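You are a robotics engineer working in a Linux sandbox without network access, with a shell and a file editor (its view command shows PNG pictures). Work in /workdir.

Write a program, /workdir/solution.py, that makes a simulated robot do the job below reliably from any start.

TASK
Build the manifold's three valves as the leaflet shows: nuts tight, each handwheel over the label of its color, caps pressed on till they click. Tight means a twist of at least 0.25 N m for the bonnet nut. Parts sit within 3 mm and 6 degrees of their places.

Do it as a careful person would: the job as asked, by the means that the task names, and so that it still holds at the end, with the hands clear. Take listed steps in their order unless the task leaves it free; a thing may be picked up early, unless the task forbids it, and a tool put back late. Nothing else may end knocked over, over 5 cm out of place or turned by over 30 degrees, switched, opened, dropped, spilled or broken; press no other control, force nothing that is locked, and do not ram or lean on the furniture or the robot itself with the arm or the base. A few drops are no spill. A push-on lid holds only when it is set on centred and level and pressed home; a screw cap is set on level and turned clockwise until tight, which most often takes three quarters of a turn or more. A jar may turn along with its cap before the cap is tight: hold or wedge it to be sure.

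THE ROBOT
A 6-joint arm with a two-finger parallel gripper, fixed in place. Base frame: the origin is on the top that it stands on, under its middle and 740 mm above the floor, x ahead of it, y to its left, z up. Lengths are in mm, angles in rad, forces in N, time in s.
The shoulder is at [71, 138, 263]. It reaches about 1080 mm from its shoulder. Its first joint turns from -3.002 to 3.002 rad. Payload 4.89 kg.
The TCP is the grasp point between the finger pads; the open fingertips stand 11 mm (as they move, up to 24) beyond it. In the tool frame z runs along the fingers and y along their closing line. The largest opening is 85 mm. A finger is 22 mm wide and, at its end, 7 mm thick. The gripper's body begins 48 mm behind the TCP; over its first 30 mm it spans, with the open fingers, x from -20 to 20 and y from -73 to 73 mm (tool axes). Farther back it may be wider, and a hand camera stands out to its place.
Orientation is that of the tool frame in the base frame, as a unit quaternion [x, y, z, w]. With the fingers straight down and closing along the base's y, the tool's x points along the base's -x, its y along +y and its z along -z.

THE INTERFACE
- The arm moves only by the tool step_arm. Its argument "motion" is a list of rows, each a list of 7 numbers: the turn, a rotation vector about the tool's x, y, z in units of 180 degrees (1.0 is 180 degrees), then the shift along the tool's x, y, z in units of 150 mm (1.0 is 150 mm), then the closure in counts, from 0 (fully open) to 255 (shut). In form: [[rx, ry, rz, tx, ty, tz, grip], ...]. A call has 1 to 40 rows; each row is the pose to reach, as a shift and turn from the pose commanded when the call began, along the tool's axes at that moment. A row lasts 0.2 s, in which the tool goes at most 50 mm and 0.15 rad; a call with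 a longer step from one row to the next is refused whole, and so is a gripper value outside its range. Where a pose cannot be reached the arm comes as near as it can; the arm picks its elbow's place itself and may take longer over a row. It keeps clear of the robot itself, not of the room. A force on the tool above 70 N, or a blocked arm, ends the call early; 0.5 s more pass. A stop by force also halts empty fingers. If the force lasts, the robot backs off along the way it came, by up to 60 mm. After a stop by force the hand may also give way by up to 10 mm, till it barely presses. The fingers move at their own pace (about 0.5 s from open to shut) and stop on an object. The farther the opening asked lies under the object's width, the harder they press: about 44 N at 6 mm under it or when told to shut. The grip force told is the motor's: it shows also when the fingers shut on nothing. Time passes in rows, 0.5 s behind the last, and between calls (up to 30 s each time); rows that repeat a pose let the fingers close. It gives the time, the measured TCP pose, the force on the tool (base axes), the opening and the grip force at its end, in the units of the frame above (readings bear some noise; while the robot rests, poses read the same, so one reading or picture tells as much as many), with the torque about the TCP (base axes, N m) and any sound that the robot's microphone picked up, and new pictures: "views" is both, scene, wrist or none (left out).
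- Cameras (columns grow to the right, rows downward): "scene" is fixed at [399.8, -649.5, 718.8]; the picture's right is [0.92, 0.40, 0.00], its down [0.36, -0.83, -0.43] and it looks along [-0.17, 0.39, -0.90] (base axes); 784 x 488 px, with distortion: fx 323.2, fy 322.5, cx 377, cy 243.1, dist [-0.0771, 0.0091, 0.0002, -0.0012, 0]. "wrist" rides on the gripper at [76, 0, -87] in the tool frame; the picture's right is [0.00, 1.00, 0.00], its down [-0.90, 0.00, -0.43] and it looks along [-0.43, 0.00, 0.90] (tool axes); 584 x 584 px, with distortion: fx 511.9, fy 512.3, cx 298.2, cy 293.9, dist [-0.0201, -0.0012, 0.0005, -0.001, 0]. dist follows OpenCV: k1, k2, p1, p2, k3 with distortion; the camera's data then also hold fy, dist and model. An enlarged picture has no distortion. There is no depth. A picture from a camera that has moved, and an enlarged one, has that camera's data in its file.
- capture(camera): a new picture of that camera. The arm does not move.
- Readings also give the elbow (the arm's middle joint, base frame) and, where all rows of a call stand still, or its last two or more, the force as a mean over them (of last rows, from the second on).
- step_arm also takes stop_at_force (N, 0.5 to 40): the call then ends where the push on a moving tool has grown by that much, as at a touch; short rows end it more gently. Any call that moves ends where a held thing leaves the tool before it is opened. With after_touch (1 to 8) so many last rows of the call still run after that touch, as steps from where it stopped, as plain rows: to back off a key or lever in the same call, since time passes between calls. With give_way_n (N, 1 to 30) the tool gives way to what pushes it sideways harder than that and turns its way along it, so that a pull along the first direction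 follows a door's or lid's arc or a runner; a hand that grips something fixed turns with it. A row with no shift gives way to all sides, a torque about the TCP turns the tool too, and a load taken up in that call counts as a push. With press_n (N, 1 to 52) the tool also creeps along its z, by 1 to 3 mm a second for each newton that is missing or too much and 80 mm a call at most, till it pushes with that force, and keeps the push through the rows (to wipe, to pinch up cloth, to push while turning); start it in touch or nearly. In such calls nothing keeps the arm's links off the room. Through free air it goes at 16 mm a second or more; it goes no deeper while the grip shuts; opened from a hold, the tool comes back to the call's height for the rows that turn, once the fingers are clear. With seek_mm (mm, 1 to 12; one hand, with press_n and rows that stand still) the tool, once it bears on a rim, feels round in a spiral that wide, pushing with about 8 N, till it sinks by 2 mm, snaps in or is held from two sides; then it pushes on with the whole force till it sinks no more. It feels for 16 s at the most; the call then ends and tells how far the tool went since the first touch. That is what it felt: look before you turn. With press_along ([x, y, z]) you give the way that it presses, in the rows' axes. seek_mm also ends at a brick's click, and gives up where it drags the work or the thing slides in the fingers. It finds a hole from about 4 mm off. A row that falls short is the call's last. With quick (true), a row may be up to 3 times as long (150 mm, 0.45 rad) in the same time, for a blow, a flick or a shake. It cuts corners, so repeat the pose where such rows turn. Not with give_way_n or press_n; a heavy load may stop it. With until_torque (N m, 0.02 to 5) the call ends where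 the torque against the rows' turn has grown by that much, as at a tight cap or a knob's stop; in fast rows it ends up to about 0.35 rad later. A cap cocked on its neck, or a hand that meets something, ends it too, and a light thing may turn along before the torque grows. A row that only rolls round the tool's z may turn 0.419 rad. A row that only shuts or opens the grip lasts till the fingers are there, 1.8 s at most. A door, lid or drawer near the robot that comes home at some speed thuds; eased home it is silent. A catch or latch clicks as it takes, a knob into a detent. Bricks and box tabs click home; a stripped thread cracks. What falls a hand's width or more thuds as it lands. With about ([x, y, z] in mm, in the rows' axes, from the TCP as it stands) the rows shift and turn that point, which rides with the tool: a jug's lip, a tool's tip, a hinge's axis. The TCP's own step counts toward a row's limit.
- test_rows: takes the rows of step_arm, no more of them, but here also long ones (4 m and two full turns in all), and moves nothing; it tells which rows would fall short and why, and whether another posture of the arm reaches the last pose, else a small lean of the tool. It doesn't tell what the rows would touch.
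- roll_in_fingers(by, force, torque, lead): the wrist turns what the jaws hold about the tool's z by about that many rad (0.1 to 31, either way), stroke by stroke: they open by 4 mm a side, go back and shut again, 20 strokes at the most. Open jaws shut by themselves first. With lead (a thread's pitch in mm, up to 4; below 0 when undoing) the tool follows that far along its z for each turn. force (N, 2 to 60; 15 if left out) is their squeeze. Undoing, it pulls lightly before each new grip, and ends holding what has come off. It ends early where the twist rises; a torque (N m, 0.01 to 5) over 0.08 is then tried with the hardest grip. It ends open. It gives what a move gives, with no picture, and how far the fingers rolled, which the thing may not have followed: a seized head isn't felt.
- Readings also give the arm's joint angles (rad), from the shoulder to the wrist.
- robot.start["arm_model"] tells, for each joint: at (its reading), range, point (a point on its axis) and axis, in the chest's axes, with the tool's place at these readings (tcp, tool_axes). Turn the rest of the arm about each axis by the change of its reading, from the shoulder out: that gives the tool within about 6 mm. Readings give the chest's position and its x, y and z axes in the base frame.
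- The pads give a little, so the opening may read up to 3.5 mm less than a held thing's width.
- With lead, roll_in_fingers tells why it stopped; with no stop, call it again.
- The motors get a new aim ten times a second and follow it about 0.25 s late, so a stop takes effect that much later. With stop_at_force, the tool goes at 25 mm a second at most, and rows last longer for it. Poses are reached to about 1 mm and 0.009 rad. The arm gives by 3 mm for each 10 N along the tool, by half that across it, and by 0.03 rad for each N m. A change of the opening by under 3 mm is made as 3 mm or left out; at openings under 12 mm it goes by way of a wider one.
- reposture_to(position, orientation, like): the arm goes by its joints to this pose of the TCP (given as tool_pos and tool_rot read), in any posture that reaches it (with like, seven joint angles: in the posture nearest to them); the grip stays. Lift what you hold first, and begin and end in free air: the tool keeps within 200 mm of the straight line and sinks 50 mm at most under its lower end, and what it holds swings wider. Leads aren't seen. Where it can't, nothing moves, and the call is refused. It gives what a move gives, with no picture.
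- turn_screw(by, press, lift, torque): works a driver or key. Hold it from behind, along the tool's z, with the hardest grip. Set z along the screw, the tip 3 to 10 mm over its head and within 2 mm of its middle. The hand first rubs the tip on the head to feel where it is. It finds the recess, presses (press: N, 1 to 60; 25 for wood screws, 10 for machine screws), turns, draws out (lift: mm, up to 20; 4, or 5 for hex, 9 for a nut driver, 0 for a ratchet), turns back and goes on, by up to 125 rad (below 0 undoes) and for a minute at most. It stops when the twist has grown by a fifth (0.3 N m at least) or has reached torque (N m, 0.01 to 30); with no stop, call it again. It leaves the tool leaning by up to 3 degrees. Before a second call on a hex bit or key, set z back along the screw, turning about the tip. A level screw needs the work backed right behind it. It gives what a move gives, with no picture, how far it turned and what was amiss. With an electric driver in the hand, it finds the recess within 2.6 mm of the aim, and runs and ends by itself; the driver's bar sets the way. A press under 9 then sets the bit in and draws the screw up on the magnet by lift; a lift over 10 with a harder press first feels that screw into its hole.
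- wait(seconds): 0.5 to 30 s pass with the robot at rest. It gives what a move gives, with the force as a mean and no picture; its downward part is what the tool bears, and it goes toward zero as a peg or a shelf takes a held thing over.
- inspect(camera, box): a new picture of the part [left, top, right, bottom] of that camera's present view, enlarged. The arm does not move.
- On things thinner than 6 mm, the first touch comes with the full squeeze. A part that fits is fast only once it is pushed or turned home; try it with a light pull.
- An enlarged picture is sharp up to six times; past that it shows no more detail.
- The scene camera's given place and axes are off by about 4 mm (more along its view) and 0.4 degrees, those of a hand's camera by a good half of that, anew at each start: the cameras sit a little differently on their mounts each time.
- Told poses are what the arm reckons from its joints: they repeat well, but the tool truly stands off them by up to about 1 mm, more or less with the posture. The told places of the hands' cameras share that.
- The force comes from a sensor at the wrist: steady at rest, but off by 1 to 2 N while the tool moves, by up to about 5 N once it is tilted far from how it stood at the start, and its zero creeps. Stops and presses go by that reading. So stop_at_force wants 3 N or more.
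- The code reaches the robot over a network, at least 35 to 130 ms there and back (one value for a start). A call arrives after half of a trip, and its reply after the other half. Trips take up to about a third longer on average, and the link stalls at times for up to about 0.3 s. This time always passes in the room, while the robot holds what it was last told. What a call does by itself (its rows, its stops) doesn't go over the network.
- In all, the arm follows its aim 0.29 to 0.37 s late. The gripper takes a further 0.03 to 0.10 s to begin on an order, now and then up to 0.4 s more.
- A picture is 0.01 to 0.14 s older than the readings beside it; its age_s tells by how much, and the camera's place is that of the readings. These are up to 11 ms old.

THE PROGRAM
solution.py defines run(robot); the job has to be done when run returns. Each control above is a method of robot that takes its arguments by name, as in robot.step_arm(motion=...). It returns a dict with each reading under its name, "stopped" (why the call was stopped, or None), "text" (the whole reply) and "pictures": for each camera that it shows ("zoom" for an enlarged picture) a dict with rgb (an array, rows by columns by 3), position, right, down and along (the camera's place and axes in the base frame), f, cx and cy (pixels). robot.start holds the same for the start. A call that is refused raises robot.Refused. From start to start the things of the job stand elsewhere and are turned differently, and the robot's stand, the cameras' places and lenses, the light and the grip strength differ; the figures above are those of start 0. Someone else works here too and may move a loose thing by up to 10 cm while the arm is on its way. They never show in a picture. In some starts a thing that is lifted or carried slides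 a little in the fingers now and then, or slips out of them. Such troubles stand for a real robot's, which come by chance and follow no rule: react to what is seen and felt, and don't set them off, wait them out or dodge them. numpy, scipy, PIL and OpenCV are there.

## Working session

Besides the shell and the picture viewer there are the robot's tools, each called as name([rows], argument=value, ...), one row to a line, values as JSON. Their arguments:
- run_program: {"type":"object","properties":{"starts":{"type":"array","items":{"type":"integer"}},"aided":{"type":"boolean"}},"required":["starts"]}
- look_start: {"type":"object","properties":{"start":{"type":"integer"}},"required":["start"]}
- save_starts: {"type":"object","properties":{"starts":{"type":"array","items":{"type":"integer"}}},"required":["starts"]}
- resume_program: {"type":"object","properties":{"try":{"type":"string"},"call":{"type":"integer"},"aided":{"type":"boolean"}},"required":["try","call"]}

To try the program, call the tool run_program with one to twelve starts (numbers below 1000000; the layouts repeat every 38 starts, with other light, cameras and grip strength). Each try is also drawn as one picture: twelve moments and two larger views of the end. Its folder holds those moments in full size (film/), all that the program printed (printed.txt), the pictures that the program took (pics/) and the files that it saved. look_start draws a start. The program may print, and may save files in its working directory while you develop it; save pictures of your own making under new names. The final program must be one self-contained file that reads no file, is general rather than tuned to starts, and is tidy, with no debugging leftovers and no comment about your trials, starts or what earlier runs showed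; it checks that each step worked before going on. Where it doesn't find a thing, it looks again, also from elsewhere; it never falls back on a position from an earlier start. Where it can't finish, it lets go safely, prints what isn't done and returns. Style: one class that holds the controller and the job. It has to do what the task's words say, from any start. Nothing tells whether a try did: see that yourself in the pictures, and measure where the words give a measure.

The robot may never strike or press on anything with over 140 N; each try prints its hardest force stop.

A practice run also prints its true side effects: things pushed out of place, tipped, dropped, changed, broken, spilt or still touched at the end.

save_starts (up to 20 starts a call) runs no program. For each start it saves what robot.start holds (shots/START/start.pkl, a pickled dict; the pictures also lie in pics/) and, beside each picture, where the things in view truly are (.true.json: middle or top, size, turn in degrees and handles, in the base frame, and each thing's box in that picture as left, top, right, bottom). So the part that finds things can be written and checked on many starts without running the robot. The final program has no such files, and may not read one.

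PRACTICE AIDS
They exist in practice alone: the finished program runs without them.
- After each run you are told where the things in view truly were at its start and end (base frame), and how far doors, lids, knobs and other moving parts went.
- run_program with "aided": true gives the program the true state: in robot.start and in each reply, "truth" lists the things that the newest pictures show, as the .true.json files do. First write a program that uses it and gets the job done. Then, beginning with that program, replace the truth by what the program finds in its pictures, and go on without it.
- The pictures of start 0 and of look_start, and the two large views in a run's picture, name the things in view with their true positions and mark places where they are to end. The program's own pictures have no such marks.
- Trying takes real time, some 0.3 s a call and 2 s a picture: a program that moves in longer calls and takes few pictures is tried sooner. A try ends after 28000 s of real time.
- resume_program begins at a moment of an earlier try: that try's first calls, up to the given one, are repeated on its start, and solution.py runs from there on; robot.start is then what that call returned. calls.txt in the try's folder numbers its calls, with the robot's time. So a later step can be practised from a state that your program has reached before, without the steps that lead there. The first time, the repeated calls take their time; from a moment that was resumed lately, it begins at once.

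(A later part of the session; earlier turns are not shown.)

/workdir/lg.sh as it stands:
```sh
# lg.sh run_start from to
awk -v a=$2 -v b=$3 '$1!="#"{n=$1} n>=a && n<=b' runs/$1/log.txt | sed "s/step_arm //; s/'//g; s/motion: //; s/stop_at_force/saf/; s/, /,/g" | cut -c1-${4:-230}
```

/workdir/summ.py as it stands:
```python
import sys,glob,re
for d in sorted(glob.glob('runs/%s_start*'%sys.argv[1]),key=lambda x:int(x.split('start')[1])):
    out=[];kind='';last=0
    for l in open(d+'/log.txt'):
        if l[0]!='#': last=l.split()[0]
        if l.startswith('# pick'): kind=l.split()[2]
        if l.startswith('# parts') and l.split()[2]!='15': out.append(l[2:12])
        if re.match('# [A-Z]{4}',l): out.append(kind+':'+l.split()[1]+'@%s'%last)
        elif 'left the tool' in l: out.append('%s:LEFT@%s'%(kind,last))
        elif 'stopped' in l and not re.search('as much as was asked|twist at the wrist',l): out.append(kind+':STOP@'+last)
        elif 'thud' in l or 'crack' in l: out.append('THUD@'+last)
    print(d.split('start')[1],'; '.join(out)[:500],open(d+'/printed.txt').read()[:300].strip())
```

run_program(starts=[38,40,42,43,45,46,48,50,51,53,55,57])

```text
start 38: the program ran to its end; ended at 1136 s after 494 calls; force stops 0; side effects: none; picture: runs/039_start38/film.png
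truly, at the start (base frame, mm): valve cartridge middle [253.0, -447.0, 32.0], turned -147.0 degrees; chrome cover middle [267.0, -379.0, 11.0], turned 128.0 degrees; blue handwheel middle [34.0, -549.0, 8.0], turned 62.0 degrees; valve cartridge middle [384.0, -560.0, 32.0], turned 162.0 degrees; chrome cover middle [98.0, -335.0, 11.0], turned 54.0 degrees; red handwheel middle [-215.0, -461.0, 8.0], turned 0.0 degrees; valve cartridge middle [343.0, -850.0, 32.0], turned -133.0 degrees; chrome cover middle [15.0, -429.0, 11.0], turned 177.0 degrees; green handwheel middle [-119.0, -430.0, 8.0], turned -164.0 degrees; bonnet nut middle [493.0, -736.0, 8.0], turned 69.0 degrees; stem cap middle [326.0, -470.0, 8.0], turned -157.0 degrees; bonnet nut middle [163.0, -697.0, 8.0], turned 126.0 degrees; stem cap middle [225.0, -338.0, 8.0], turned -180.0 degrees; bonnet nut middle [134.0, -637.0, 8.0], turned 111.0 degrees; stem cap middle [232.0, -706.0, 8.0], turned -10.0 degrees; leaflet middle [-10.0, -721.0, 133.0], turned 134.0 degrees
truly, at the end (base frame, mm): chrome cover middle [262.0, -616.0, 85.0], turned 119.0 degrees; blue handwheel middle [262.0, -615.0, 114.0], turned 81.0 degrees; chrome cover middle [127.0, -481.0, 85.0], turned 55.0 degrees; red handwheel middle [195.0, -547.0, 114.0], turned -60.0 degrees; valve cartridge middle [127.0, -481.0, 98.0], turned -153.0 degrees; chrome cover middle [195.0, -548.0, 85.0], turned 178.0 degrees; green handwheel middle [127.0, -481.0, 114.0], turned 119.0 degrees; stem cap middle [195.0, -548.0, 130.0], turned 132.0 degrees; stem cap middle [127.0, -481.0, 130.0], turned 159.0 degrees; stem cap middle [262.0, -615.0, 130.0], turned -11.0 degrees; leaflet middle [-10.0, -721.0, 133.0], turned 134.0 degrees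; cartridge holder middle [318.0, -728.0, 9.0], turned 135.0 degrees

start 40: the program ran to its end; ended at 1083 s after 461 calls; force stops 0; side effects: none; picture: runs/039_start40/film.png
truly, at the start (base frame, mm): valve cartridge middle [374.0, -566.0, 32.0], turned -66.0 degrees; chrome cover middle [198.0, -385.0, 11.0], turned -101.0 degrees; blue handwheel middle [235.0, -494.0, 8.0], turned -108.0 degrees; valve cartridge middle [307.0, -518.0, 32.0], turned 120.0 degrees; chrome cover middle [33.0, -626.0, 11.0], turned 48.0 degrees; red handwheel middle [84.0, -335.0, 8.0], turned 83.0 degrees; valve cartridge middle [206.0, -785.0, 32.0], turned -77.0 degrees; chrome cover middle [-252.0, -597.0, 11.0], turned -102.0 degrees; green handwheel middle [108.0, -701.0, 8.0], turned -36.0 degrees; bonnet nut middle [396.0, -834.0, 8.0], turned -38.0 degrees; stem cap middle [490.0, -593.0, 8.0], turned -30.0 degrees; bonnet nut middle [335.0, -899.0, 8.0], turned -121.0 degrees; stem cap middle [183.0, -725.0, 8.0], turned -173.0 degrees; bonnet nut middle [456.0, -942.0, 8.0], turned -41.0 degrees; stem cap middle [291.0, -405.0, 8.0], turned 64.0 degrees; leaflet middle [-5.0, -798.0, 133.0], turned 135.0 degrees
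truly, at the end (base frame, mm): valve cartridge middle [127.0, -551.0, 98.0], turned -95.0 degrees; chrome cover middle [195.0, -619.0, 85.0], turned -100.0 degrees; blue handwheel middle [262.0, -686.0, 114.0], turned -110.0 degrees; chrome cover middle [262.0, -686.0, 85.0], turned 58.0 degrees; red handwheel middle [194.0, -619.0, 114.0], turned 90.0 degrees; chrome cover middle [127.0, -552.0, 85.0], turned -36.0 degrees; green handwheel middle [128.0, -552.0, 114.0], turned -40.0 degrees; stem cap middle [127.0, -551.0, 130.0], turned -60.0 degrees; stem cap middle [262.0, -686.0, 130.0], turned 118.0 degrees; stem cap middle [194.0, -619.0, 130.0], turned 15.0 degrees; leaflet middle [-5.0, -798.0, 133.0], turned 135.0 degrees; cartridge holder middle [318.0, -799.0, 9.0], turned 135.0 degrees

start 42: the program ran to its end; ended at 1074 s after 471 calls; force stops 0; side effects: none; picture: runs/039_start42/film.png
truly, at the start (base frame, mm): valve cartridge middle [516.0, -555.0, 32.0], turned 0.0 degrees; chrome cover middle [136.0, -298.0, 11.0], turned -151.0 degrees; blue handwheel middle [-99.0, -450.0, 8.0], turned -175.0 degrees; valve cartridge middle [278.0, -426.0, 32.0], turned 84.0 degrees; chrome cover middle [220.0, -328.0, 11.0], turned -93.0 degrees; red handwheel middle [-233.0, -459.0, 8.0], turned -39.0 degrees; valve cartridge middle [479.0, -664.0, 32.0], turned -120.0 degrees; chrome cover middle [-2.0, -503.0, 11.0], turned -49.0 degrees; green handwheel middle [52.0, -383.0, 8.0], turned 66.0 degrees; bonnet nut middle [418.0, -613.0, 8.0], turned 160.0 degrees; stem cap middle [475.0, -734.0, 8.0], turned 98.0 degrees; bonnet nut middle [164.0, -675.0, 8.0], turned -142.0 degrees; stem cap middle [81.0, -605.0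, 8.0], turned 148.0 degrees; bonnet nut middle [407.0, -762.0, 8.0], turned -24.0 degrees; stem cap middle [413.0, -532.0, 8.0], turned 109.0 degrees
truly, at the end (base frame, mm): valve cartridge middle [127.0, -480.0, 98.0], turned -40.0 degrees; chrome cover middle [128.0, -480.0, 85.0], turned -130.0 degrees; blue handwheel middle [262.0, -615.0, 114.0], turned 180.0 degrees; chrome cover middle [194.0, -548.0, 85.0], turned -102.0 degrees; red handwheel middle [194.0, -548.0, 114.0], turned -79.0 degrees; chrome cover middle [261.0, -615.0, 85.0], turned -38.0 degrees; green handwheel middle [127.0, -481.0, 114.0], turned 61.0 degrees; stem cap middle [127.0, -480.0, 130.0], turned 66.0 degrees; stem cap middle [194.0, -548.0, 130.0], turned 139.0 degrees; stem cap middle [262.0, -615.0, 130.0], turned 89.0 degrees; leaflet middle [32.0, -753.0, 133.0], turned 136.0 degrees; cartridge holder middle [318.0, -728.0, 9.0], turned 135.0 degrees

start 43: the program ran to its end; ended at 1069 s after 448 calls; force stops 0; side effects: none; picture: runs/039_start43/film.png
truly, at the start (base frame, mm): valve cartridge middle [475.0, -578.0, 32.0], turned 34.0 degrees; chrome cover middle [173.0, -395.0, 11.0], turned 163.0 degrees; blue handwheel middle [178.0, -679.0, 8.0], turned 7.0 degrees; valve cartridge middle [285.0, -400.0, 32.0], turned 55.0 degrees; chrome cover middle [311.0, -473.0, 11.0], turned 133.0 degrees; red handwheel middle [-167.0, -455.0, 8.0], turned -17.0 degrees; valve cartridge middle [291.0, -838.0, 32.0], turned -171.0 degrees; chrome cover middle [13.0, -361.0, 11.0], turned -66.0 degrees; green handwheel middle [237.0, -343.0, 8.0], turned 124.0 degrees; bonnet nut middle [416.0, -900.0, 8.0], turned -157.0 degrees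; stem cap middle [378.0, -625.0, 8.0], turned -176.0 degrees; bonnet nut middle [433.0, -665.0, 8.0], turned 56.0 degrees; stem cap middle [125.0, -291.0, 8.0], turned 139.0 degrees; bonnet nut middle [381.0, -829.0, 8.0], turned 144.0 degrees; stem cap middle [429.0, -467.0, 8.0], turned -19.0 degrees; leaflet middle [3.0, -729.0, 133.0], turned 136.0 degrees
truly, at the end (base frame, mm): chrome cover middle [195.0, -548.0, 85.0], turned 172.0 degrees; blue handwheel middle [262.0, -615.0, 114.0], turned -70.0 degrees; chrome cover middle [262.0, -615.0, 85.0], turned 123.0 degrees; red handwheel middle [195.0, -548.0, 114.0], turned 50.0 degrees; valve cartridge middle [128.0, -480.0, 98.0], turned 170.0 degrees; chrome cover middle [127.0, -481.0, 85.0], turned -60.0 degrees; green handwheel middle [128.0, -481.0, 114.0], turned 140.0 degrees; stem cap middle [262.0, -615.0, 130.0], turned -177.0 degrees; stem cap middle [128.0, -480.0, 130.0], turned 179.0 degrees; stem cap middle [195.0, -548.0, 130.0], turned -19.0 degrees; leaflet middle [3.0, -729.0, 133.0], turned 136.0 degrees; cartridge holder middle [318.0, -728.0, 9.0], turned 135.0 degrees

start 45: the program ran to its end; ended at 1203 s after 498 calls; force stops 0; side effects: none; picture: runs/039_start45/film.png
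truly, at the start (base frame, mm): valve cartridge middle [247.0, -492.0, 32.0], turned -129.0 degrees; chrome cover middle [72.0, -371.0, 11.0], turned 68.0 degrees; blue handwheel middle [25.0, -601.0, 8.0], turned -140.0 degrees; valve cartridge middle [452.0, -841.0, 32.0], turned -91.0 degrees; chrome cover middle [115.0, -698.0, 11.0], turned -125.0 degrees; red handwheel middle [-77.0, -416.0, 8.0], turned 175.0 degrees; valve cartridge middle [460.0, -494.0, 32.0], turned 84.0 degrees; chrome cover middle [-216.0, -566.0, 11.0], turned -90.0 degrees; green handwheel middle [217.0, -404.0, 8.0], turned 166.0 degrees; bonnet nut middle [179.0, -761.0, 8.0], turned -16.0 degrees; stem cap middle [276.0, -556.0, 8.0], turned 86.0 degrees; stem cap middle [393.0, -552.0, 8.0], turned 66.0 degrees; bonnet nut middle [436.0, -738.0, 8.0], turned 139.0 degrees; stem cap middle [305.0, -393.0, 8.0], turned 163.0 degrees
truly, at the end (base frame, mm): blue handwheel middle [226.0, -651.0, 114.0], turned -112.0 degrees; valve cartridge middle [92.0, -516.0, 98.0], turned -120.0 degrees; chrome cover middle [226.0, -651.0, 85.0], turned 155.0 degrees; red handwheel middle [159.0, -584.0, 114.0], turned -30.0 degrees; chrome cover middle [92.0, -516.0, 85.0], turned -34.0 degrees; green handwheel middle [92.0, -516.0, 114.0], turned 150.0 degrees; stem cap middle [226.0, -650.0, 130.0], turned 86.0 degrees; stem cap middle [159.0, -584.0, 130.0], turned 47.0 degrees; stem cap middle [92.0, -516.0, 130.0], turned 134.0 degrees; leaflet middle [-31.0, -773.0, 133.0], turned 135.0 degrees; cartridge holder middle [283.0, -764.0, 9.0], turned 135.0 degrees

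start 46: the program ran to its end; ended at 1107 s after 475 calls; force stops 0; side effects: none; picture: runs/039_start46/film.png
truly, at the start (base frame, mm): valve cartridge middle [388.0, -503.0, 32.0], turned -143.0 degrees; chrome cover middle [74.0, -666.0, 11.0], turned 22.0 degrees; blue handwheel middle [216.0, -417.0, 8.0], turned -172.0 degrees; valve cartridge middle [153.0, -724.0, 32.0], turned 165.0 degrees; chrome cover middle [52.0, -430.0, 11.0], turned 38.0 degrees; red handwheel middle [-203.0, -546.0, 8.0], turned -14.0 degrees; valve cartridge middle [494.0, -783.0, 32.0], turned -156.0 degrees; chrome cover middle [-29.0, -459.0, 11.0], turned 89.0 degrees; green handwheel middle [-13.0, -569.0, 8.0], turned -33.0 degrees; bonnet nut middle [254.0, -929.0, 8.0], turned -23.0 degrees; stem cap middle [96.0, -386.0, 8.0], turned 29.0 degrees; bonnet nut middle [216.0, -775.0, 8.0], turned -165.0 degrees; stem cap middle [437.0, -722.0, 8.0], turned -102.0 degrees; bonnet nut middle [427.0, -923.0, 8.0], turned 83.0 degrees; stem cap middle [278.0, -474.0, 8.0], turned -88.0 degrees
truly, at the end (base frame, mm): chrome cover middle [262.0, -686.0, 85.0], turned 31.0 degrees; blue handwheel middle [262.0, -687.0, 114.0], turned -170.0 degrees; red handwheel middle [195.0, -619.0, 114.0], turned 49.0 degrees; valve cartridge middle [128.0, -552.0, 98.0], turned 176.0 degrees; chrome cover middle [127.0, -552.0, 85.0], turned 89.0 degrees; green handwheel middle [128.0, -552.0, 114.0], turned -21.0 degrees; stem cap middle [128.0, -552.0, 130.0], turned 39.0 degrees; stem cap middle [262.0, -686.0, 130.0], turned -111.0 degrees; stem cap middle [195.0, -619.0, 130.0], turned -99.0 degrees; leaflet middle [4.0, -809.0, 133.0], turned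 135.0 degrees; cartridge holder middle [318.0, -799.0, 9.0], turned 135.0 degrees

start 48: the program ran to its end; ended at 1097 s after 483 calls; force stops 0; side effects: none; picture: runs/039_start48/film.png
truly, at the start (base frame, mm): valve cartridge middle [370.0, 915.0, 32.0], turned -105.0 degrees; chrome cover middle [125.0, 372.0, 11.0], turned -168.0 degrees; blue handwheel middle [552.0, 282.0, 8.0], turned 45.0 degrees; valve cartridge middle [172.0, 746.0, 32.0], turned -44.0 degrees; chrome cover middle [90.0, 531.0, 11.0], turned 87.0 degrees; red handwheel middle [409.0, 535.0, 8.0], turned 155.0 degrees; valve cartridge middle [442.0, 647.0, 32.0], turned -171.0 degrees; chrome cover middle [413.0, 355.0, 11.0], turned -108.0 degrees; green handwheel middle [294.0, 277.0, 8.0], turned -25.0 degrees; bonnet nut middle [107.0, 718.0, 8.0], turned 68.0 degrees; bonnet nut middle [430.0, 933.0, 8.0], turned -146.0 degrees; stem cap middle [250.0, 346.0, 8.0], turned 26.0 degrees; bonnet nut middle [387.0, 648.0, 8.0], turned 95.0 degrees; stem cap middle [397.0, 728.0, 8.0], turned 127.0 degrees; leaflet middle [568.0, 575.0, 133.0], turned -90.0 degrees
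truly, at the end (base frame, mm): valve cartridge middle [299.0, 480.0, 98.0], turned -125.0 degrees; chrome cover middle [299.0, 575.0, 85.0], turned -162.0 degrees; blue handwheel middle [300.0, 670.0, 114.0], turned 71.0 degrees; chrome cover middle [300.0, 481.0, 85.0], turned 111.0 degrees; red handwheel middle [299.0, 575.0, 114.0], turned 100.0 degrees; chrome cover middle [299.0, 670.0, 85.0], turned -86.0 degrees; green handwheel middle [299.0, 480.0, 114.0], turned -29.0 degrees; stem cap middle [299.0, 480.0, 130.0], turned 167.0 degrees; stem cap middle [300.0, 574.0, 131.0], turned 36.0 degrees; stem cap middle [300.0, 670.0, 130.0], turned 57.0 degrees; leaflet middle [568.0, 575.0, 133.0], turned -90.0 degrees; cartridge holder middle [340.0, 790.0, 9.0], turned -90.0 degrees

start 50: the program ran to its end; ended at 1071 s after 449 calls; force stops 0; side effects: none; picture: runs/039_start50/film.png
truly, at the start (base frame, mm): valve cartridge middle [229.0, -448.0, 32.0], turned 6.0 degrees; chrome cover middle [62.0, -629.0, 11.0], turned 98.0 degrees; blue handwheel middle [-9.0, -391.0, 8.0], turned 69.0 degrees; valve cartridge middle [394.0, -580.0, 32.0], turned -81.0 degrees; chrome cover middle [51.0, -447.0, 11.0], turned -36.0 degrees; red handwheel middle [-187.0, -602.0, 8.0], turned -92.0 degrees; valve cartridge middle [409.0, -635.0, 32.0], turned -124.0 degrees; chrome cover middle [-49.0, -510.0, 11.0], turned -150.0 degrees; green handwheel middle [165.0, -411.0, 8.0], turned 128.0 degrees; bonnet nut middle [166.0, -775.0, 8.0], turned 27.0 degrees; stem cap middle [223.0, -796.0, 8.0], turned 118.0 degrees; bonnet nut middle [403.0, -831.0, 8.0], turned 35.0 degrees; stem cap middle [307.0, -480.0, 8.0], turned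 -62.0 degrees; bonnet nut middle [520.0, -835.0, 8.0], turned 124.0 degrees; stem cap middle [109.0, -685.0, 8.0], turned -62.0 degrees; leaflet middle [5.0, -809.0, 133.0], turned 135.0 degrees
truly, at the end (base frame, mm): chrome cover middle [262.0, -686.0, 85.0], turned 29.0 degrees; blue handwheel middle [262.0, -686.0, 114.0], turned 59.0 degrees; valve cartridge middle [127.0, -552.0, 98.0], turned -111.0 degrees; chrome cover middle [195.0, -618.0, 85.0], turned -36.0 degrees; red handwheel middle [195.0, -618.0, 114.0], turned -1.0 degrees; chrome cover middle [127.0, -552.0, 85.0], turned -149.0 degrees; green handwheel middle [127.0, -552.0, 114.0], turned 149.0 degrees; stem cap middle [262.0, -686.0, 130.0], turned 119.0 degrees; stem cap middle [127.0, -552.0, 130.0], turned -82.0 degrees; stem cap middle [195.0, -618.0, 130.0], turned -71.0 degrees; leaflet middle [5.0, -809.0, 133.0], turned 135.0 degrees; cartridge holder middle [319.0, -799.0, 9.0], turned 135.0 degrees

start 51: the program ran to its end; ended at 1087 s after 446 calls; force stops 0; side effects: none; picture: runs/039_start51/film.png
truly, at the start (base frame, mm): valve cartridge middle [266.0, -544.0, 32.0], turned 88.0 degrees; chrome cover middle [371.0, -603.0, 11.0], turned -110.0 degrees; valve cartridge middle [263.0, -931.0, 32.0], turned 78.0 degrees; chrome cover middle [-27.0, -390.0, 11.0], turned -46.0 degrees; red handwheel middle [87.0, -662.0, 8.0], turned 19.0 degrees; valve cartridge middle [404.0, -472.0, 32.0], turned 92.0 degrees; chrome cover middle [-30.0, -510.0, 11.0], turned -114.0 degrees; green handwheel middle [154.0, -381.0, 8.0], turned -2.0 degrees; bonnet nut middle [368.0, -888.0, 8.0], turned -116.0 degrees; stem cap middle [452.0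, -513.0, 8.0], turned -3.0 degrees; bonnet nut middle [184.0, -784.0, 8.0], turned -164.0 degrees; stem cap middle [9.0, -598.0, 8.0], turned -58.0 degrees; bonnet nut middle [449.0, -774.0, 8.0], turned 69.0 degrees; stem cap middle [455.0, -632.0, 8.0], turned -117.0 degrees; cartridge holder middle [319.0, -799.0, 9.0], turned 135.0 degrees; leaflet middle [5.0, -809.0, 133.0], turned 135.0 degrees
truly, at the end (base frame, mm): chrome cover middle [262.0, -685.0, 85.0], turned -128.0 degrees; blue handwheel middle [262.0, -686.0, 114.0], turned 130.0 degrees; valve cartridge middle [128.0, -552.0, 98.0], turned 77.0 degrees; chrome cover middle [127.0, -552.0, 85.0], turned -27.0 degrees; red handwheel middle [195.0, -619.0, 114.0], turned 0.0 degrees; chrome cover middle [195.0, -618.0, 85.0], turned 96.0 degrees; green handwheel middle [127.0, -552.0, 114.0], turned -80.0 degrees; stem cap middle [128.0, -552.0, 130.0], turned -33.0 degrees; stem cap middle [195.0, -619.0, 130.0], turned -37.0 degrees; stem cap middle [262.0, -686.0, 130.0], turned -137.0 degrees; leaflet middle [5.0, -809.0, 133.0], turned 135.0 degrees; cartridge holder middle [319.0, -799.0, 9.0], turned 135.0 degrees

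start 53: the program ran to its end; ended at 1425 s after 563 calls; force stops 0; side effects: none; picture: runs/039_start53/film.png
truly, at the start (base frame, mm): valve cartridge middle [67.0, -531.0, 32.0], turned -166.0 degrees; chrome cover middle [325.0, -355.0, 11.0], turned -149.0 degrees; blue handwheel middle [-129.0, -362.0, 8.0], turned 129.0 degrees; valve cartridge middle [160.0, -681.0, 32.0], turned -70.0 degrees; chrome cover middle [-36.0, -503.0, 11.0], turned 39.0 degrees; red handwheel middle [-253.0, -517.0, 8.0], turned 95.0 degrees; valve cartridge middle [214.0, -822.0, 32.0], turned 47.0 degrees; chrome cover middle [-35.0, -390.0, 11.0], turned 67.0 degrees; green handwheel middle [123.0, -260.0, 8.0], turned -158.0 degrees; bonnet nut middle [182.0, -909.0, 8.0], turned 119.0 degrees; stem cap middle [268.0, -429.0, 8.0], turned 139.0 degrees; bonnet nut middle [256.0, -868.0, 8.0], turned 108.0 degrees; stem cap middle [233.0, -323.0, 8.0], turned 101.0 degrees; bonnet nut middle [367.0, -783.0, 8.0], turned 71.0 degrees; stem cap middle [52.0, -333.0, 8.0], turned 175.0 degrees
truly, at the end (base frame, mm): chrome cover middle [226.0, -579.0, 85.0], turned -162.0 degrees; blue handwheel middle [226.0, -580.0, 114.0], turned 109.0 degrees; red handwheel middle [159.0, -513.0, 114.0], turned -101.0 degrees; valve cartridge middle [92.0, -446.0, 98.0], turned 45.0 degrees; chrome cover middle [92.0, -445.0, 85.0], turned -165.0 degrees; green handwheel middle [91.0, -446.0, 114.0], turned -160.0 degrees; stem cap middle [226.0, -580.0, 130.0], turned 129.0 degrees; stem cap middle [159.0, -513.0, 130.0], turned 92.0 degrees; stem cap middle [92.0, -446.0, 130.0], turned -150.0 degrees; leaflet middle [-31.0, -703.0, 133.0],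 turned 135.0 degrees; cartridge holder middle [283.0, -693.0, 9.0], turned 135.0 degrees

start 55: the program ran to its end; ended at 1796 s after 767 calls; force stops 0; side effects: none; picture: runs/039_start55/film.png
truly, at the start (base frame, mm): valve cartridge middle [119.0, -652.0, 32.0], turned 79.0 degrees; chrome cover middle [-193.0, -497.0, 11.0], turned 10.0 degrees; blue handwheel middle [229.0, -347.0, 8.0], turned -119.0 degrees; valve cartridge middle [366.0, -471.0, 32.0], turned -113.0 degrees; chrome cover middle [-229.0, -409.0, 11.0], turned -27.0 degrees; red handwheel middle [-98.0, -404.0, 8.0], turned 141.0 degrees; valve cartridge middle [420.0, -503.0, 32.0], turned 4.0 degrees; chrome cover middle [85.0, -251.0, 11.0], turned -104.0 degrees; green handwheel middle [-23.0, -281.0, 8.0], turned 22.0 degrees; bonnet nut middle [295.0, -456.0, 8.0], turned 150.0 degrees; stem cap middle [158.0, -706.0, 8.0], turned 10.0 degrees; bonnet nut middle [434.0, -816.0, 8.0], turned -125.0 degrees; stem cap middle [87.0, -547.0, 8.0], turned -100.0 degrees; bonnet nut middle [381.0, -701.0, 8.0], turned -179.0 degrees; stem cap middle [71.0, -604.0, 8.0], turned 126.0 degrees
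truly, at the end (base frame, mm): valve cartridge middle [92.0, -445.0, 98.0], turned -112.0 degrees; chrome cover middle [92.0, -446.0, 85.0], turned 3.0 degrees; blue handwheel middle [226.0, -580.0, 114.0], turned -121.0 degrees; chrome cover middle [159.0, -513.0, 85.0], turned -51.0 degrees; red handwheel middle [159.0, -512.0, 114.0], turned 90.0 degrees; chrome cover middle [226.0, -580.0, 85.0], turned -114.0 degrees; green handwheel middle [92.0, -445.0, 114.0], turned -40.0 degrees; stem cap middle [226.0, -580.0, 130.0], turned -39.0 degrees; stem cap middle [159.0, -512.0, 130.0], turned 139.0 degrees; stem cap middle [92.0, -445.0, 130.0], turned 114.0 degrees; leaflet middle [-31.0, -703.0, 133.0], turned 135.0 degrees; cartridge holder middle [283.0, -693.0, 9.0], turned 135.0 degrees

start 57: the program ran to its end; ended at 1287 s after 512 calls; force stops 0; side effects: none; picture: runs/039_start57/film.png
truly, at the start (base frame, mm): valve cartridge middle [411.0, -672.0, 32.0], turned -167.0 degrees; chrome cover middle [-112.0, -344.0, 11.0], turned -129.0 degrees; blue handwheel middle [99.0, -239.0, 8.0], turned -41.0 degrees; valve cartridge middle [220.0, -796.0, 32.0], turned 49.0 degrees; chrome cover middle [208.0, -201.0, 11.0], turned 4.0 degrees; red handwheel middle [-239.0, -352.0, 8.0], turned -37.0 degrees; valve cartridge middle [413.0, -434.0, 32.0], turned -66.0 degrees; chrome cover middle [43.0, -480.0, 11.0], turned -34.0 degrees; green handwheel middle [-9.0, -340.0, 8.0], turned 146.0 degrees; bonnet nut middle [351.0, -455.0, 8.0], turned 114.0 degrees; stem cap middle [239.0, -346.0, 8.0], turned 173.0 degrees; bonnet nut middle [338.0, -763.0, 8.0], turned 69.0 degrees; stem cap middle [355.0, -527.0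, 8.0], turned -125.0 degrees; bonnet nut middle [97.0, -529.0, 8.0], turned 158.0 degrees; stem cap middle [133.0, -573.0, 8.0], turned 28.0 degrees; leaflet middle [-25.0, -628.0, 133.0], turned 136.0 degrees
truly, at the end (base frame, mm): chrome cover middle [92.0, -375.0, 85.0], turned 45.0 degrees; blue handwheel middle [226.0, -509.0, 114.0], turned -29.0 degrees; valve cartridge middle [92.0, -375.0, 98.0], turned -151.0 degrees; chrome cover middle [159.0, -442.0, 85.0], turned -15.0 degrees; red handwheel middle [159.0, -442.0, 114.0], turned -49.0 degrees; chrome cover middle [226.0, -509.0, 85.0], turned 169.0 degrees; green handwheel middle [92.0, -375.0, 114.0], turned 40.0 degrees; stem cap middle [159.0, -442.0, 130.0], turned 154.0 degrees; stem cap middle [92.0, -375.0, 130.0], turned 85.0 degrees; stem cap middle [226.0, -509.0, 130.0], turned 30.0 degrees; leaflet middle [-25.0, -628.0, 133.0], turned 136.0 degrees; cartridge holder middle [283.0, -622.0, 9.0], turned 135.0 degrees
```

```bash
cd /workdir && python3 summ.py 039; cp -r src src_v6; ls runs | tail -3
```

```text
38 nut:LEFT@184; nut:DROPPED@185; wheel:LEFT@333; wheel:DROPPED@333; wheel:SETDOWN@344; wheel:SLID@348; wheel:SETDOWN@384 
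40 nut:SETDOWN@213; cover:SETDOWN@300 
42 nut:MISGRIP@213; nut:NOTHELD@214; nut:MOVED@218; wheel:SETDOWN@315; wheel:SLID@318; wheel:SETDOWN@351 
43 cover:MISGRIP@277; cover:NOTHELD@278; cover:MOVED@283; wheel:SETDOWN@331 
45 nut:MISGRIP@187; nut:NOTHELD@188; nut:SETDOWN@198; nut:MOVED@241; cover:SETDOWN@319; wheel:SETDOWN@377 
46 nut:SETDOWN@212; wheel:MISGRIP@315; wheel:NOTHELD@316; wheel:MOVED@321; wheel:SETDOWN@351 
48 cartridge:SLID@96; cartridge:RETRY@96; cartridge:SETDOWN@96; nut:SETDOWN@237; cover:MISGRIP@282; cover:NOTHELD@283; cover:MOVED@328 
50 wheel:SETDOWN@323 
51 cover:SLID@244; wheel:SETDOWN@302 
53 cartridge:LEFT@135; cartridge:RETRY@135; cartridge:DROPPED@135; cartridge:SETDOWN@148; cartridge:SETDOWN@165; cartridge:SLID@168; cartridge:SETDOWN@168; cover:LEFT@360; wheel:SETDOWN@368; wheel:SETDOWN@413; cap:SETDOWN@527 
55 cartridge:LEFT@93; cartridge:RETRY@93; cartridge:DROPPED@93; cartridge:NOWAY@151; cartridge:NOWAY@154; cartridge:SETDOWN@172; cartridge:SETDOWN@189; nut:LEFT@258; nut:RETRY@258; nut:DROPPED@258; nut:REPLAN@315; nut:REPLAN@318; nut:SETDOWN@325; nut:SETDOWN@343; nut:LEFT@345; nut:DROPPED@345; nut:REPLAN@353; nut:SETDOWN@360; nut:REPLAN@374; nut:SETDOWN@381; nut:LEFT@383; nut:DROPPED@383; nut:REPLAN@412; nut:REPLAN@415; nut:LEFT@423; nut:DROPPED@423; nut:REPLAN@431; nut:SETDOWN@438; nut:SETDOWN@456 
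57 cover:SETDOWN@297; wheel:SETDOWN@360 
039_start53
039_start55
039_start57
```

```bash
cd /workdir && sh lg.sh 039_start55 252 262 170 | cut -c1-190; echo ...; sh lg.sh 039_start55 305 432 150 | grep -v "test_rows\|inspect" | cut -c1-165
```

```text
252 inspect {camera: wrist,box: [201,178,387,364]}  3.13 times; it has an f,cx and cy of its own
# examine nut [381.32,-701.53,-0.0] 1.0 [0.64,0.98,0.0,0.95,0.93] [381.39,-701.74,-0.35] 1.0
253 {2} 550.6 [381.1,-702.0,88.9] [-0.2,-0.3,-0.5] [0.03,-0.04,0.0] 54.5 0.0 
254 {13,saf: 6} 554.0 [381.0,-701.9,25.5] [-0.2,0.0,-0.7] [0.0,-0.03,-0.01] 54.5 0.0 
255 {2} 556.0 [381.0,-701.8,25.6] [-0.4,-0.1,-0.7] [0.02,-0.09,0.0] 37.7 33.8 
256 {11} 559.0 [381.0,-701.7,100.7] [-1.0,-0.1,-2.3] [0.01,-0.14,-0.04] 37.7 33.7 
257 test_rows {13}  every row is in reach
258 {16} 561.4 [223.5,-501.6,159.8] [-0.8,0.6,-1.0] [-0.07,-0.13,-0.02] 0.0 27.0 stopped in row 8: the held thing left the tool; the commanded pose is now the measured on
# RETRY
# DROPPED [223.5,-501.6,159.8]
259 wait {seconds: 2} 564.0 [223.3,-501.6,159.8] [-0.4,0.1,-1.0] [-0.01,-0.07,-0.03] 0.0 27.1 
260 test_rows {8}  every row is in reach
261 {9,views: wrist} 567.0 [203.2,-523.2,309.7] [-0.4,-0.8,-0.9] [0.13,-0.09,-0.01] 0.0 27.2 
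# pick nut [432.94,-816.77,0.0] 1.0
# station False [-1.29,787.74,79.35,0.0,0.0,0.19] 0.0 [0.0,0.0,75.0]
262 test_rows {12}  every row is in reach
...
305 {8,views: wrist} 737.8 [302.4,-426.6,390.7] [0.4,-0.1,-0.3] [0.03,0.1,-0.05] 22.3 0.1 
307 {10,views: wrist} 742.2 [139.6,-715.5,366.2] [0.4,0.0,-0.5] [0.01,0.05,-0.04] 22.3 0.1 
309 {18} 748.1 [59.1,-605.7,352.3] [0.5,-0.3,-0.5] [0.06,0.07,0.0] 22.3 0.1 
310 {3,views: wrist} 749.5 [53.8,-596.5,356.2] [1.1,0.0,-0.3] [0.01,0.14,0.04] 22.3 0.1 
# examine nut [242.07,-529.8,16.0] -1.0 [0.3,0.97,0.17,0.51,0.76] [237.5,-531.51,28.74] -1.0
# examine cartridge [267.53,-555.9,18.18] -0.24 [0.06,0.6,0.04,0.12,0.12] [291.01,-552.27,-40.92] -0.19
# identify nut [237.5,-531.51,28.74] -1.0 [0.51,0.95,0.16,0.76]
# pick nut [237.5,-531.51,28.74] -1.0
# station False [-1.14,372.24,-20.09,0.35,-0.64,1.01] 41.36 [32.09,37.76,56.3]
313 {18} 757.7 [267.2,-471.0,111.4] [-0.1,1.0,-0.4] [-0.15,0.04,0.07] 54.5 0.1 
314 {2,views: wrist} 758.9 [274.1,-489.1,95.2] [-0.6,0.5,0.0] [-0.07,-0.03,0.06] 54.5 0.1 
# examine nut [240.46,-530.02,14.0] 1.0 [0.43,0.93,0.0,0.68,0.74] [239.65,-530.97,13.26] 1.0
# REPLAN nut [237.5,-531.51,28.74] [240.46,-530.02,14.0] 1.0
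# pick nut [240.46,-530.02,14.0] 1.0
# station False [-1.39,417.4,75.51,0.12,-0.17,0.94] 12.0 [10.84,11.21,73.36]
317 {6,views: wrist} 763.3 [249.9,-519.6,115.0] [0.1,0.0,-1.1] [-0.04,0.05,-0.05] 54.5 0.1 
# examine nut [239.13,-531.87,30.0] -1.0 [0.52,0.87,0.0,0.8,0.8] [238.02,-532.51,28.32] -1.0
# REPLAN nut [240.46,-530.02,14.0] [239.13,-531.87,30.0] -1.0
# pick nut [239.13,-531.87,30.0] -1.0
# station False [-1.12,387.22,-15.56,0.29,-0.68,1.13] 42.0 [35.11,35.86,55.74]
320 {6,views: wrist} 767.4 [279.8,-490.8,96.1] [-0.6,1.2,-0.2] [-0.15,-0.02,0.09] 54.5 0.0 
# examine nut [240.76,-529.94,30.0] -1.0 [0.53,0.82,0.0,0.72,0.86] [239.05,-531.61,28.06] -1.0
322 {2} 770.1 [275.3,-493.7,87.7] [-0.4,1.2,0.7] [-0.07,-0.05,0.1] 54.5 0.1 
323 {13,saf: 6} 773.5 [246.4,-525.7,41.0] [-0.1,0.7,0.1] [-0.05,0.02,0.05] 54.5 0.0 
324 {2} 774.8 [246.5,-525.7,41.0] [-0.3,0.6,0.0] [-0.08,0.02,0.07] 38.9 34.0 
325 {11} 777.8 [280.8,-488.8,96.6] [0.5,0.7,-0.7] [-0.07,0.07,-0.01] 38.9 33.4 
# SETDOWN 0 2.41
327 {18} 782.5 [445.9,-533.0,163.2] [0.2,-1.1,-1.0] [0.08,0.06,-0.02] 38.9 33.5 
328 {3} 783.8 [445.3,-534.1,86.0] [0.5,-0.9,-0.8] [0.05,0.09,0.01] 38.9 33.7 
# hold nut [0.0,0.41,1.26,0.0,0.47,0.69] [-1.73,0.1,4.05,0.26,0.6,0.82]
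# still
330 {3} 786.0 [445.3,-533.7,42.6] [0.1,-1.0,-0.9] [0.06,0.05,-0.03] 38.9 34.3 
331 {9,saf: 4} 788.0 [445.1,-533.8,30.6] [0.2,-0.4,0.6] [0.04,0.04,-0.03] 38.9 33.4 stopped in row 7: the force on the tool changed by as much as was 
332 {1} 789.2 [445.1,-533.8,30.5] [0.2,-0.4,-0.3] [0.06,0.06,-0.02] 54.0 0.1 
333 {9} 791.8 [445.5,-534.6,86.2] [-0.6,-0.4,-0.7] [0.09,-0.02,-0.13] 54.0 0.1 
335 {7,views: wrist} 794.4 [445.7,-543.3,310.8] [0.0,0.2,-0.4] [-0.01,0.02,-0.06] 54.0 0.2 
# examine nut [441.67,-520.74,19.2] 0.0 [0.54,0.97,0.0,0.74,0.85] [441.69,-520.44,21.84] 0.02
# examine cartridge [449.86,-511.53,0.0] 1.0 [0.12,0.76,0.18,0.23,0.32] [448.88,-518.79,-48.24] 0.98
# identify nut [441.67,-520.74,19.2] 0.0 [0.66,0.97,0.0,0.85]
# pick nut [441.67,-520.74,19.2] 0.0
# station False [-0.96,388.15,-27.07,0.54,-0.34,0.51] 36.0 [-0.28,44.08,60.68]
338 {10,views: wrist} 800.8 [441.8,-455.0,91.5] [-0.7,1.4,-0.1] [-0.17,-0.1,0.06] 54.0 0.0 
# examine nut [442.81,-522.4,19.2] 0.0 [0.58,0.96,0.0,0.89,0.94] [442.84,-521.04,20.12] -0.01
340 {2} 803.4 [441.9,-463.3,81.9] [-0.7,1.4,0.2] [-0.17,-0.08,0.08] 54.0 0.1 
341 {13,saf: 6} 806.7 [443.4,-501.5,31.1] [-0.2,1.0,0.1] [-0.12,-0.04,0.04] 54.0 0.1 
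342 {2} 808.7 [443.6,-501.4,31.1] [-0.8,1.1,0.3] [-0.13,-0.13,0.1] 38.4 33.6 
343 {11} 811.7 [442.6,-456.5,92.0] [-1.4,0.3,-1.1] [-0.07,-0.18,0.1] 38.4 33.4 
# SETDOWN 0 0.94
345 {19} 813.6 [449.2,-473.2,166.9] [-1.2,0.6,0.0] [-0.09,-0.14,0.08] 0.0 26.7 heard: thud|stopped in row 4: the held thing left the tool; the command
# DROPPED [449.2,-473.2,166.9]
346 wait {seconds: 2} 816.2 [449.2,-473.1,166.8] [-0.9,0.7,-0.2] [-0.12,-0.12,0.07] 0.0 26.8 
348 {18} 821.0 [462.5,-467.2,294.3] [-0.9,0.1,-1.1] [-0.08,-0.08,0.01] 0.0 26.6 
349 {4,views: wrist} 822.6 [462.4,-465.7,310.1] [-0.4,0.6,-0.5] [-0.1,-0.04,0.02] 0.0 26.9 
# examine nut [426.43,-396.43,0.0] 1.0 [0.29,0.98,0.0,0.58,0.62] [426.26,-396.37,2.33] 1.0
# examine cartridge [464.75,-386.64,11.59] 0.07 [0.01,0.77,0.0,0.39,0.54] [470.25,-378.07,-27.87] 0.26
# identify nut [426.43,-396.43,0.0] 1.0 [0.34,0.99,0.0,0.62]
# pick nut [426.43,-396.43,0.0] 1.0
# station False [-1.08,422.87,79.35,0.0,0.0,-1.6] 0.0 [0.0,0.0,75.0]
352 {7,views: wrist} 828.4 [426.3,-396.0,100.3] [-0.1,0.0,-0.9] [0.0,-0.02,-0.03] 54.5 0.0 
# examine nut [425.98,-393.49,16.0] -1.0 [0.56,0.97,0.0,0.9,0.91] [426.1,-393.4,15.59] -1.0
# REPLAN nut [426.43,-396.43,0.0] [425.98,-393.49,16.0] -1.0
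# pick nut [425.98,-393.49,16.0] -1.0
# station False [-1.47,325.34,19.6,0.01,0.63,-1.56] 36.0 [-43.92,-3.84,60.68]
355 {9,views: wrist} 833.0 [377.4,-397.4,88.1] [-0.4,0.2,-0.1] [-0.05,-0.08,-0.01] 54.5 0.0 
# examine nut [426.18,-393.41,16.0] -1.0 [0.62,0.88,0.02,0.87,0.89] [425.25,-393.49,15.75] -1.0
357 {2} 835.0 [383.8,-397.1,78.2] [-0.5,-0.2,-0.3] [-0.02,-0.12,0.01] 54.5 0.0 
358 {13,saf: 6} 838.4 [420.9,-394.2,26.9] [-1.3,-0.3,-0.9] [0.0,-0.27,0.02] 54.5 0.1 
359 {2} 839.7 [420.9,-394.2,27.2] [-0.7,-0.4,0.1] [-0.01,-0.2,0.02] 38.9 33.5 
360 {11} 842.7 [377.0,-398.0,87.4] [-0.4,-0.1,-1.2] [-0.01,-0.12,-0.01] 38.9 33.2 
# SETDOWN 0 2.52
362 {18} 847.4 [413.5,-460.7,114.8] [0.1,0.3,-0.6] [-0.06,0.09,-0.01] 38.9 33.9 
363 {3} 848.8 [453.3,-531.3,84.3] [1.1,0.0,-0.9] [-0.02,0.19,0.03] 38.9 33.8 
# hold nut [-0.14,0.14,0.0,0.0,0.56,0.81] [-0.2,0.2,0.33,0.77,0.57,0.82]
# still
365 {3} 851.1 [453.1,-531.2,41.1] [1.2,0.2,-1.1] [-0.03,0.2,0.08] 38.9 33.6 
366 {9,saf: 4} 853.3 [453.3,-531.0,25.3] [0.9,1.2,0.9] [-0.09,0.17,0.14] 38.9 33.6 stopped in row 8: the force on the tool changed by as much as was a
367 {1} 854.5 [453.3,-530.9,25.2] [1.3,1.2,0.3] [-0.12,0.17,0.16] 54.0 0.2 
368 {9} 857.1 [452.6,-531.0,85.1] [0.5,0.1,0.6] [-0.06,0.08,-0.01] 54.0 0.1 
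370 {7,views: wrist} 859.7 [462.3,-538.1,309.7] [0.2,-0.5,-2.0] [0.14,0.13,-0.08] 54.0 0.1 
# examine nut [438.51,-506.71,19.2] 0.0 [0.56,0.98,0.0,0.76,0.81] [438.62,-506.85,20.56] 0.01
# examine cartridge [448.03,-506.85,0.0] 1.0 [0.16,0.74,0.16,0.26,0.32] [453.1,-508.51,-29.48] 1.0
# identify nut [438.51,-506.71,19.2] 0.0 [0.6,0.97,0.0,0.81]
# pick nut [438.51,-506.71,19.2] 0.0
# station False [-1.05,779.03,67.24,-0.72,-0.17,-0.2] 42.0 [35.57,-35.4,55.74]
373 {7,views: wrist} 865.5 [489.3,-558.6,84.8] [0.6,-0.7,0.2] [0.06,0.12,-0.05] 54.0 0.0 
# examine nut [450.28,-518.24,19.2] 0.0 [0.63,0.98,0.0,0.89,0.89] [450.37,-518.38,19.54] -0.0
# REPLAN nut [438.51,-506.71,19.2] [450.28,-518.24,19.2] 0.0
# pick nut [450.28,-518.24,19.2] 0.0
# station False [-1.3,338.87,-28.95,0.56,0.3,-0.44] 36.0 [-31.39,30.96,60.68]
376 {17,views: wrist} 871.8 [403.8,-471.3,91.4] [-0.8,0.6,0.4] [-0.08,-0.1,0.04] 54.0 0.1 
# examine nut [449.61,-517.53,19.2] 0.0 [0.61,0.92,0.0,0.89,0.87] [449.64,-517.53,19.36] -0.01
378 {2} 874.2 [408.9,-476.0,82.0] [-0.9,-0.5,0.3] [0.04,-0.1,0.11] 54.0 0.0 
379 {13,saf: 6} 877.5 [434.1,-502.8,31.2] [-0.2,0.3,-0.1] [-0.09,-0.06,0.01] 54.0 0.0 
380 {2} 878.9 [434.0,-502.7,31.1] [-0.6,0.5,0.1] [-0.1,-0.09,0.01] 37.7 34.0 
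381 {11} 881.9 [403.6,-470.4,91.6] [-0.8,0.3,-1.8] [-0.12,-0.19,0.03] 37.7 34.3 
# SETDOWN 0 0.94
383 {19} 885.2 [431.5,-512.1,126.6] [0.7,0.0,-0.2] [0.0,0.13,-0.02] 0.0 24.8 stopped in row 12: the held thing left the tool; the commanded pose is no
# DROPPED [431.5,-512.1,126.6]
384 wait {seconds: 2} 887.8 [431.5,-512.3,126.5] [0.4,-0.2,-0.3] [0.02,0.1,-0.04] 0.0 24.6 
386 {6,views: wrist} 890.2 [457.6,-524.9,309.9] [0.1,-0.1,-0.9] [0.04,0.12,-0.05] 0.0 24.3 
388 {11,views: wrist} 893.8 [123.9,-377.9,357.1] [0.6,-0.5,-0.2] [0.08,0.11,-0.01] 0.0 24.4 
390 {8,views: wrist} 896.8 [-87.4,-534.8,357.4] [1.6,-0.4,-1.4] [0.14,0.33,0.02] 0.0 23.9 
392 {6,views: wrist} 899.4 [88.8,-625.2,389.4] [-0.2,-0.1,-1.3] [0.05,0.07,-0.06] 0.0 24.3 
394 {14,views: wrist} 903.6 [286.2,-836.6,390.3] [-0.6,-0.1,-0.5] [-0.02,-0.02,0.0] 0.0 24.4 
# examine cover [209.27,-667.24,37.9] 0.0 [0.27,0.02,0.0,-0.02,0.26] [213.28,-667.71,48.18] 0.21
# examine cap [221.32,-668.44,23.05] 0.0 [0.27,0.16,0.0,0.08,0.21] [221.96,-668.88,23.11] 0.19
# identify cap [221.32,-668.44,23.05] 0.0 [0.27,0.16,0.0,0.08]
397 {9,views: wrist} 909.0 [483.0,-611.0,389.7] [-0.1,0.4,0.1] [-0.05,-0.01,0.0] 0.0 23.3 
# examine cover [240.0,-641.07,37.9] 0.0 [0.18,0.09,0.0,-0.04,0.09] [227.33,-641.0,-0.85] -0.16
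# examine cap [235.94,-657.3,14.0] 1.0 [0.15,0.17,0.0,0.0,0.04] [232.11,-661.23,-6.48] 0.81
# identify cap [235.94,-657.3,14.0] 1.0 [0.15,0.17,0.0,0.0]
400 {8,views: wrist} 914.0 [301.6,-426.0,390.0] [0.8,0.1,-0.5] [0.01,0.15,-0.03] 0.0 23.9 
402 {10,views: wrist} 917.4 [137.8,-715.3,366.8] [-0.7,-0.3,-1.0] [0.06,-0.09,-0.02] 0.0 24.2 
404 {18} 922.4 [60.1,-605.3,351.7] [0.1,-1.2,-0.7] [0.19,0.04,-0.04] 0.0 24.1 
405 {3,views: wrist} 923.7 [53.6,-596.2,356.0] [0.1,-1.4,-0.9] [0.22,0.05,-0.05] 0.0 24.2 
407 {18} 928.8 [403.6,-822.5,374.0] [-0.5,-0.2,-0.4] [0.0,-0.1,0.01] 0.0 23.8 
408 {3,views: wrist} 930.1 [451.3,-831.2,389.4] [-0.5,-0.2,-0.7] [-0.02,-0.13,0.02] 0.0 24.3 
# examine nut [488.13,-571.08,16.0] -1.0 [0.45,1.0,0.0,0.79,0.8] [488.08,-571.5,16.81] -1.0
# examine cartridge [481.92,-583.58,0.0] 1.0 [0.11,0.63,0.17,0.11,0.09] [486.34,-600.92,30.18] 0.98
# identify nut [488.13,-571.08,16.0] -1.0 [0.45,1.0,0.0,0.8]
# pick nut [488.13,-571.08,16.0] -1.0
# station False [-0.85,649.76,34.37,-0.14,-0.61,1.81] 36.0 [38.18,22.04,60.68]
411 {14,views: wrist} 937.1 [530.5,-547.9,87.0] [-0.2,-0.5,0.3] [0.06,-0.02,-0.05] 54.5 0.1 
# examine nut [488.23,-571.12,0.0] 1.0 [0.42,0.95,0.01,0.68,0.77] [489.35,-570.4,1.05] 1.0
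# REPLAN nut [488.13,-571.08,16.0] [488.23,-571.12,0.0] 1.0
# pick nut [488.23,-571.12,0.0] 1.0
# station False [-1.12,601.06,79.35,-0.0,-0.0,1.76] 0.0 [0.0,0.0,75.0]
414 {9,views: wrist} 941.9 [487.9,-571.5,99.9] [-0.3,0.1,0.1] [-0.01,-0.04,-0.03] 54.5 0.0 
# examine nut [488.05,-571.08,16.0] -1.0 [0.54,0.96,0.0,0.87,0.85] [488.22,-571.28,15.47] -1.0
# REPLAN nut [488.23,-571.12,0.0] [488.05,-571.08,16.0] -1.0
# pick nut [488.05,-571.08,16.0] -1.0
# station False [-0.96,470.25,-30.77,0.54,-0.34,0.51] 36.0 [0.0,44.08,60.68]
417 {15,views: wrist} 948.3 [488.4,-521.4,87.8] [-0.9,0.3,0.3] [-0.02,-0.11,0.09] 54.5 0.0 
# examine cover [683.29,-804.13,0.2] 1.0 [0.09,0.86,0.28,0.33,0.35] [690.5,-818.21,-5.52] 0.98
# examine cap [709.75,-820.39,0.0] 1.0 [0.09,0.91,0.3,0.31,0.51] [695.29,-797.73,4.78] 0.97
# identify cover [683.29,-804.13,0.2] 1.0 [0.09,0.86,0.28,0.33]
# examine nut [488.2,-571.39,16.0] -1.0 [0.54,1.0,0.0,0.85,0.88] [488.13,-570.42,15.86] -1.0
420 {2} 952.6 [488.1,-528.8,78.2] [-1.7,1.3,0.3] [-0.13,-0.19,0.15] 54.5 0.1 
421 {13,saf: 6} 956.0 [488.2,-566.3,26.8] [-1.8,0.1,0.4] [0.01,-0.2,0.16] 54.5 0.1 
422 {2} 957.3 [488.3,-566.1,27.0] [-1.6,0.1,-0.4] [-0.06,-0.18,0.15] 38.9 33.5 
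423 {11} 960.1 [488.6,-522.7,87.4] [-1.3,-0.6,-0.9] [0.0,-0.17,0.11] 0.0 28.0 stopped in row 11: the held thing left the tool; the commanded pose is n
# DROPPED [488.6,-522.7,87.4]
424 wait {seconds: 2} 962.8 [488.6,-522.7,87.4] [-0.9,0.2,-1.1] [-0.12,-0.12,0.07] 0.0 27.0 
426 {18} 967.6 [468.2,-509.2,292.2] [-0.4,0.1,-1.0] [-0.07,-0.11,0.0] 0.0 27.7 
427 {3,views: wrist} 969.0 [466.4,-507.0,309.8] [-0.3,0.2,-0.5] [-0.05,-0.08,-0.01] 0.0 27.2 
# examine nut [487.88,-533.61,0.0] 1.0 [0.39,0.99,0.0,0.68,0.77] [488.4,-533.2,5.39] 1.0
# examine cartridge [454.4,-504.92,18.18] -0.24 [0.03,0.54,0.0,0.15,0.06] [457.64,-505.54,19.96] -0.37
# identify nut [487.88,-533.61,0.0] 1.0 [0.5,0.97,0.0,0.77]
# pick nut [487.88,-533.61,0.0] 1.0
# station False [-1.09,570.64,79.35,0.0,0.0,2.31] 0.0 [0.0,0.0,75.0]
430 {7,views: wrist} 975.1 [487.8,-534.6,100.5] [-0.1,-0.7,-0.2] [0.1,0.0,-0.03] 53.5 0.1 
# examine nut [487.56,-533.41,16.0] -1.0 [0.44,0.97,0.0,0.76,0.8] [487.95,-533.07,15.53] -1.0
# REPLAN nut [487.88,-533.61,0.0] [487.56,-533.41,16.0] -1.0
# pick nut [487.56,-533.41,16.0] -1.0
# station False [-0.86,702.36,59.32,-0.4,-0.5,2.29] 36.0 [43.92,3.84,60.68]
```

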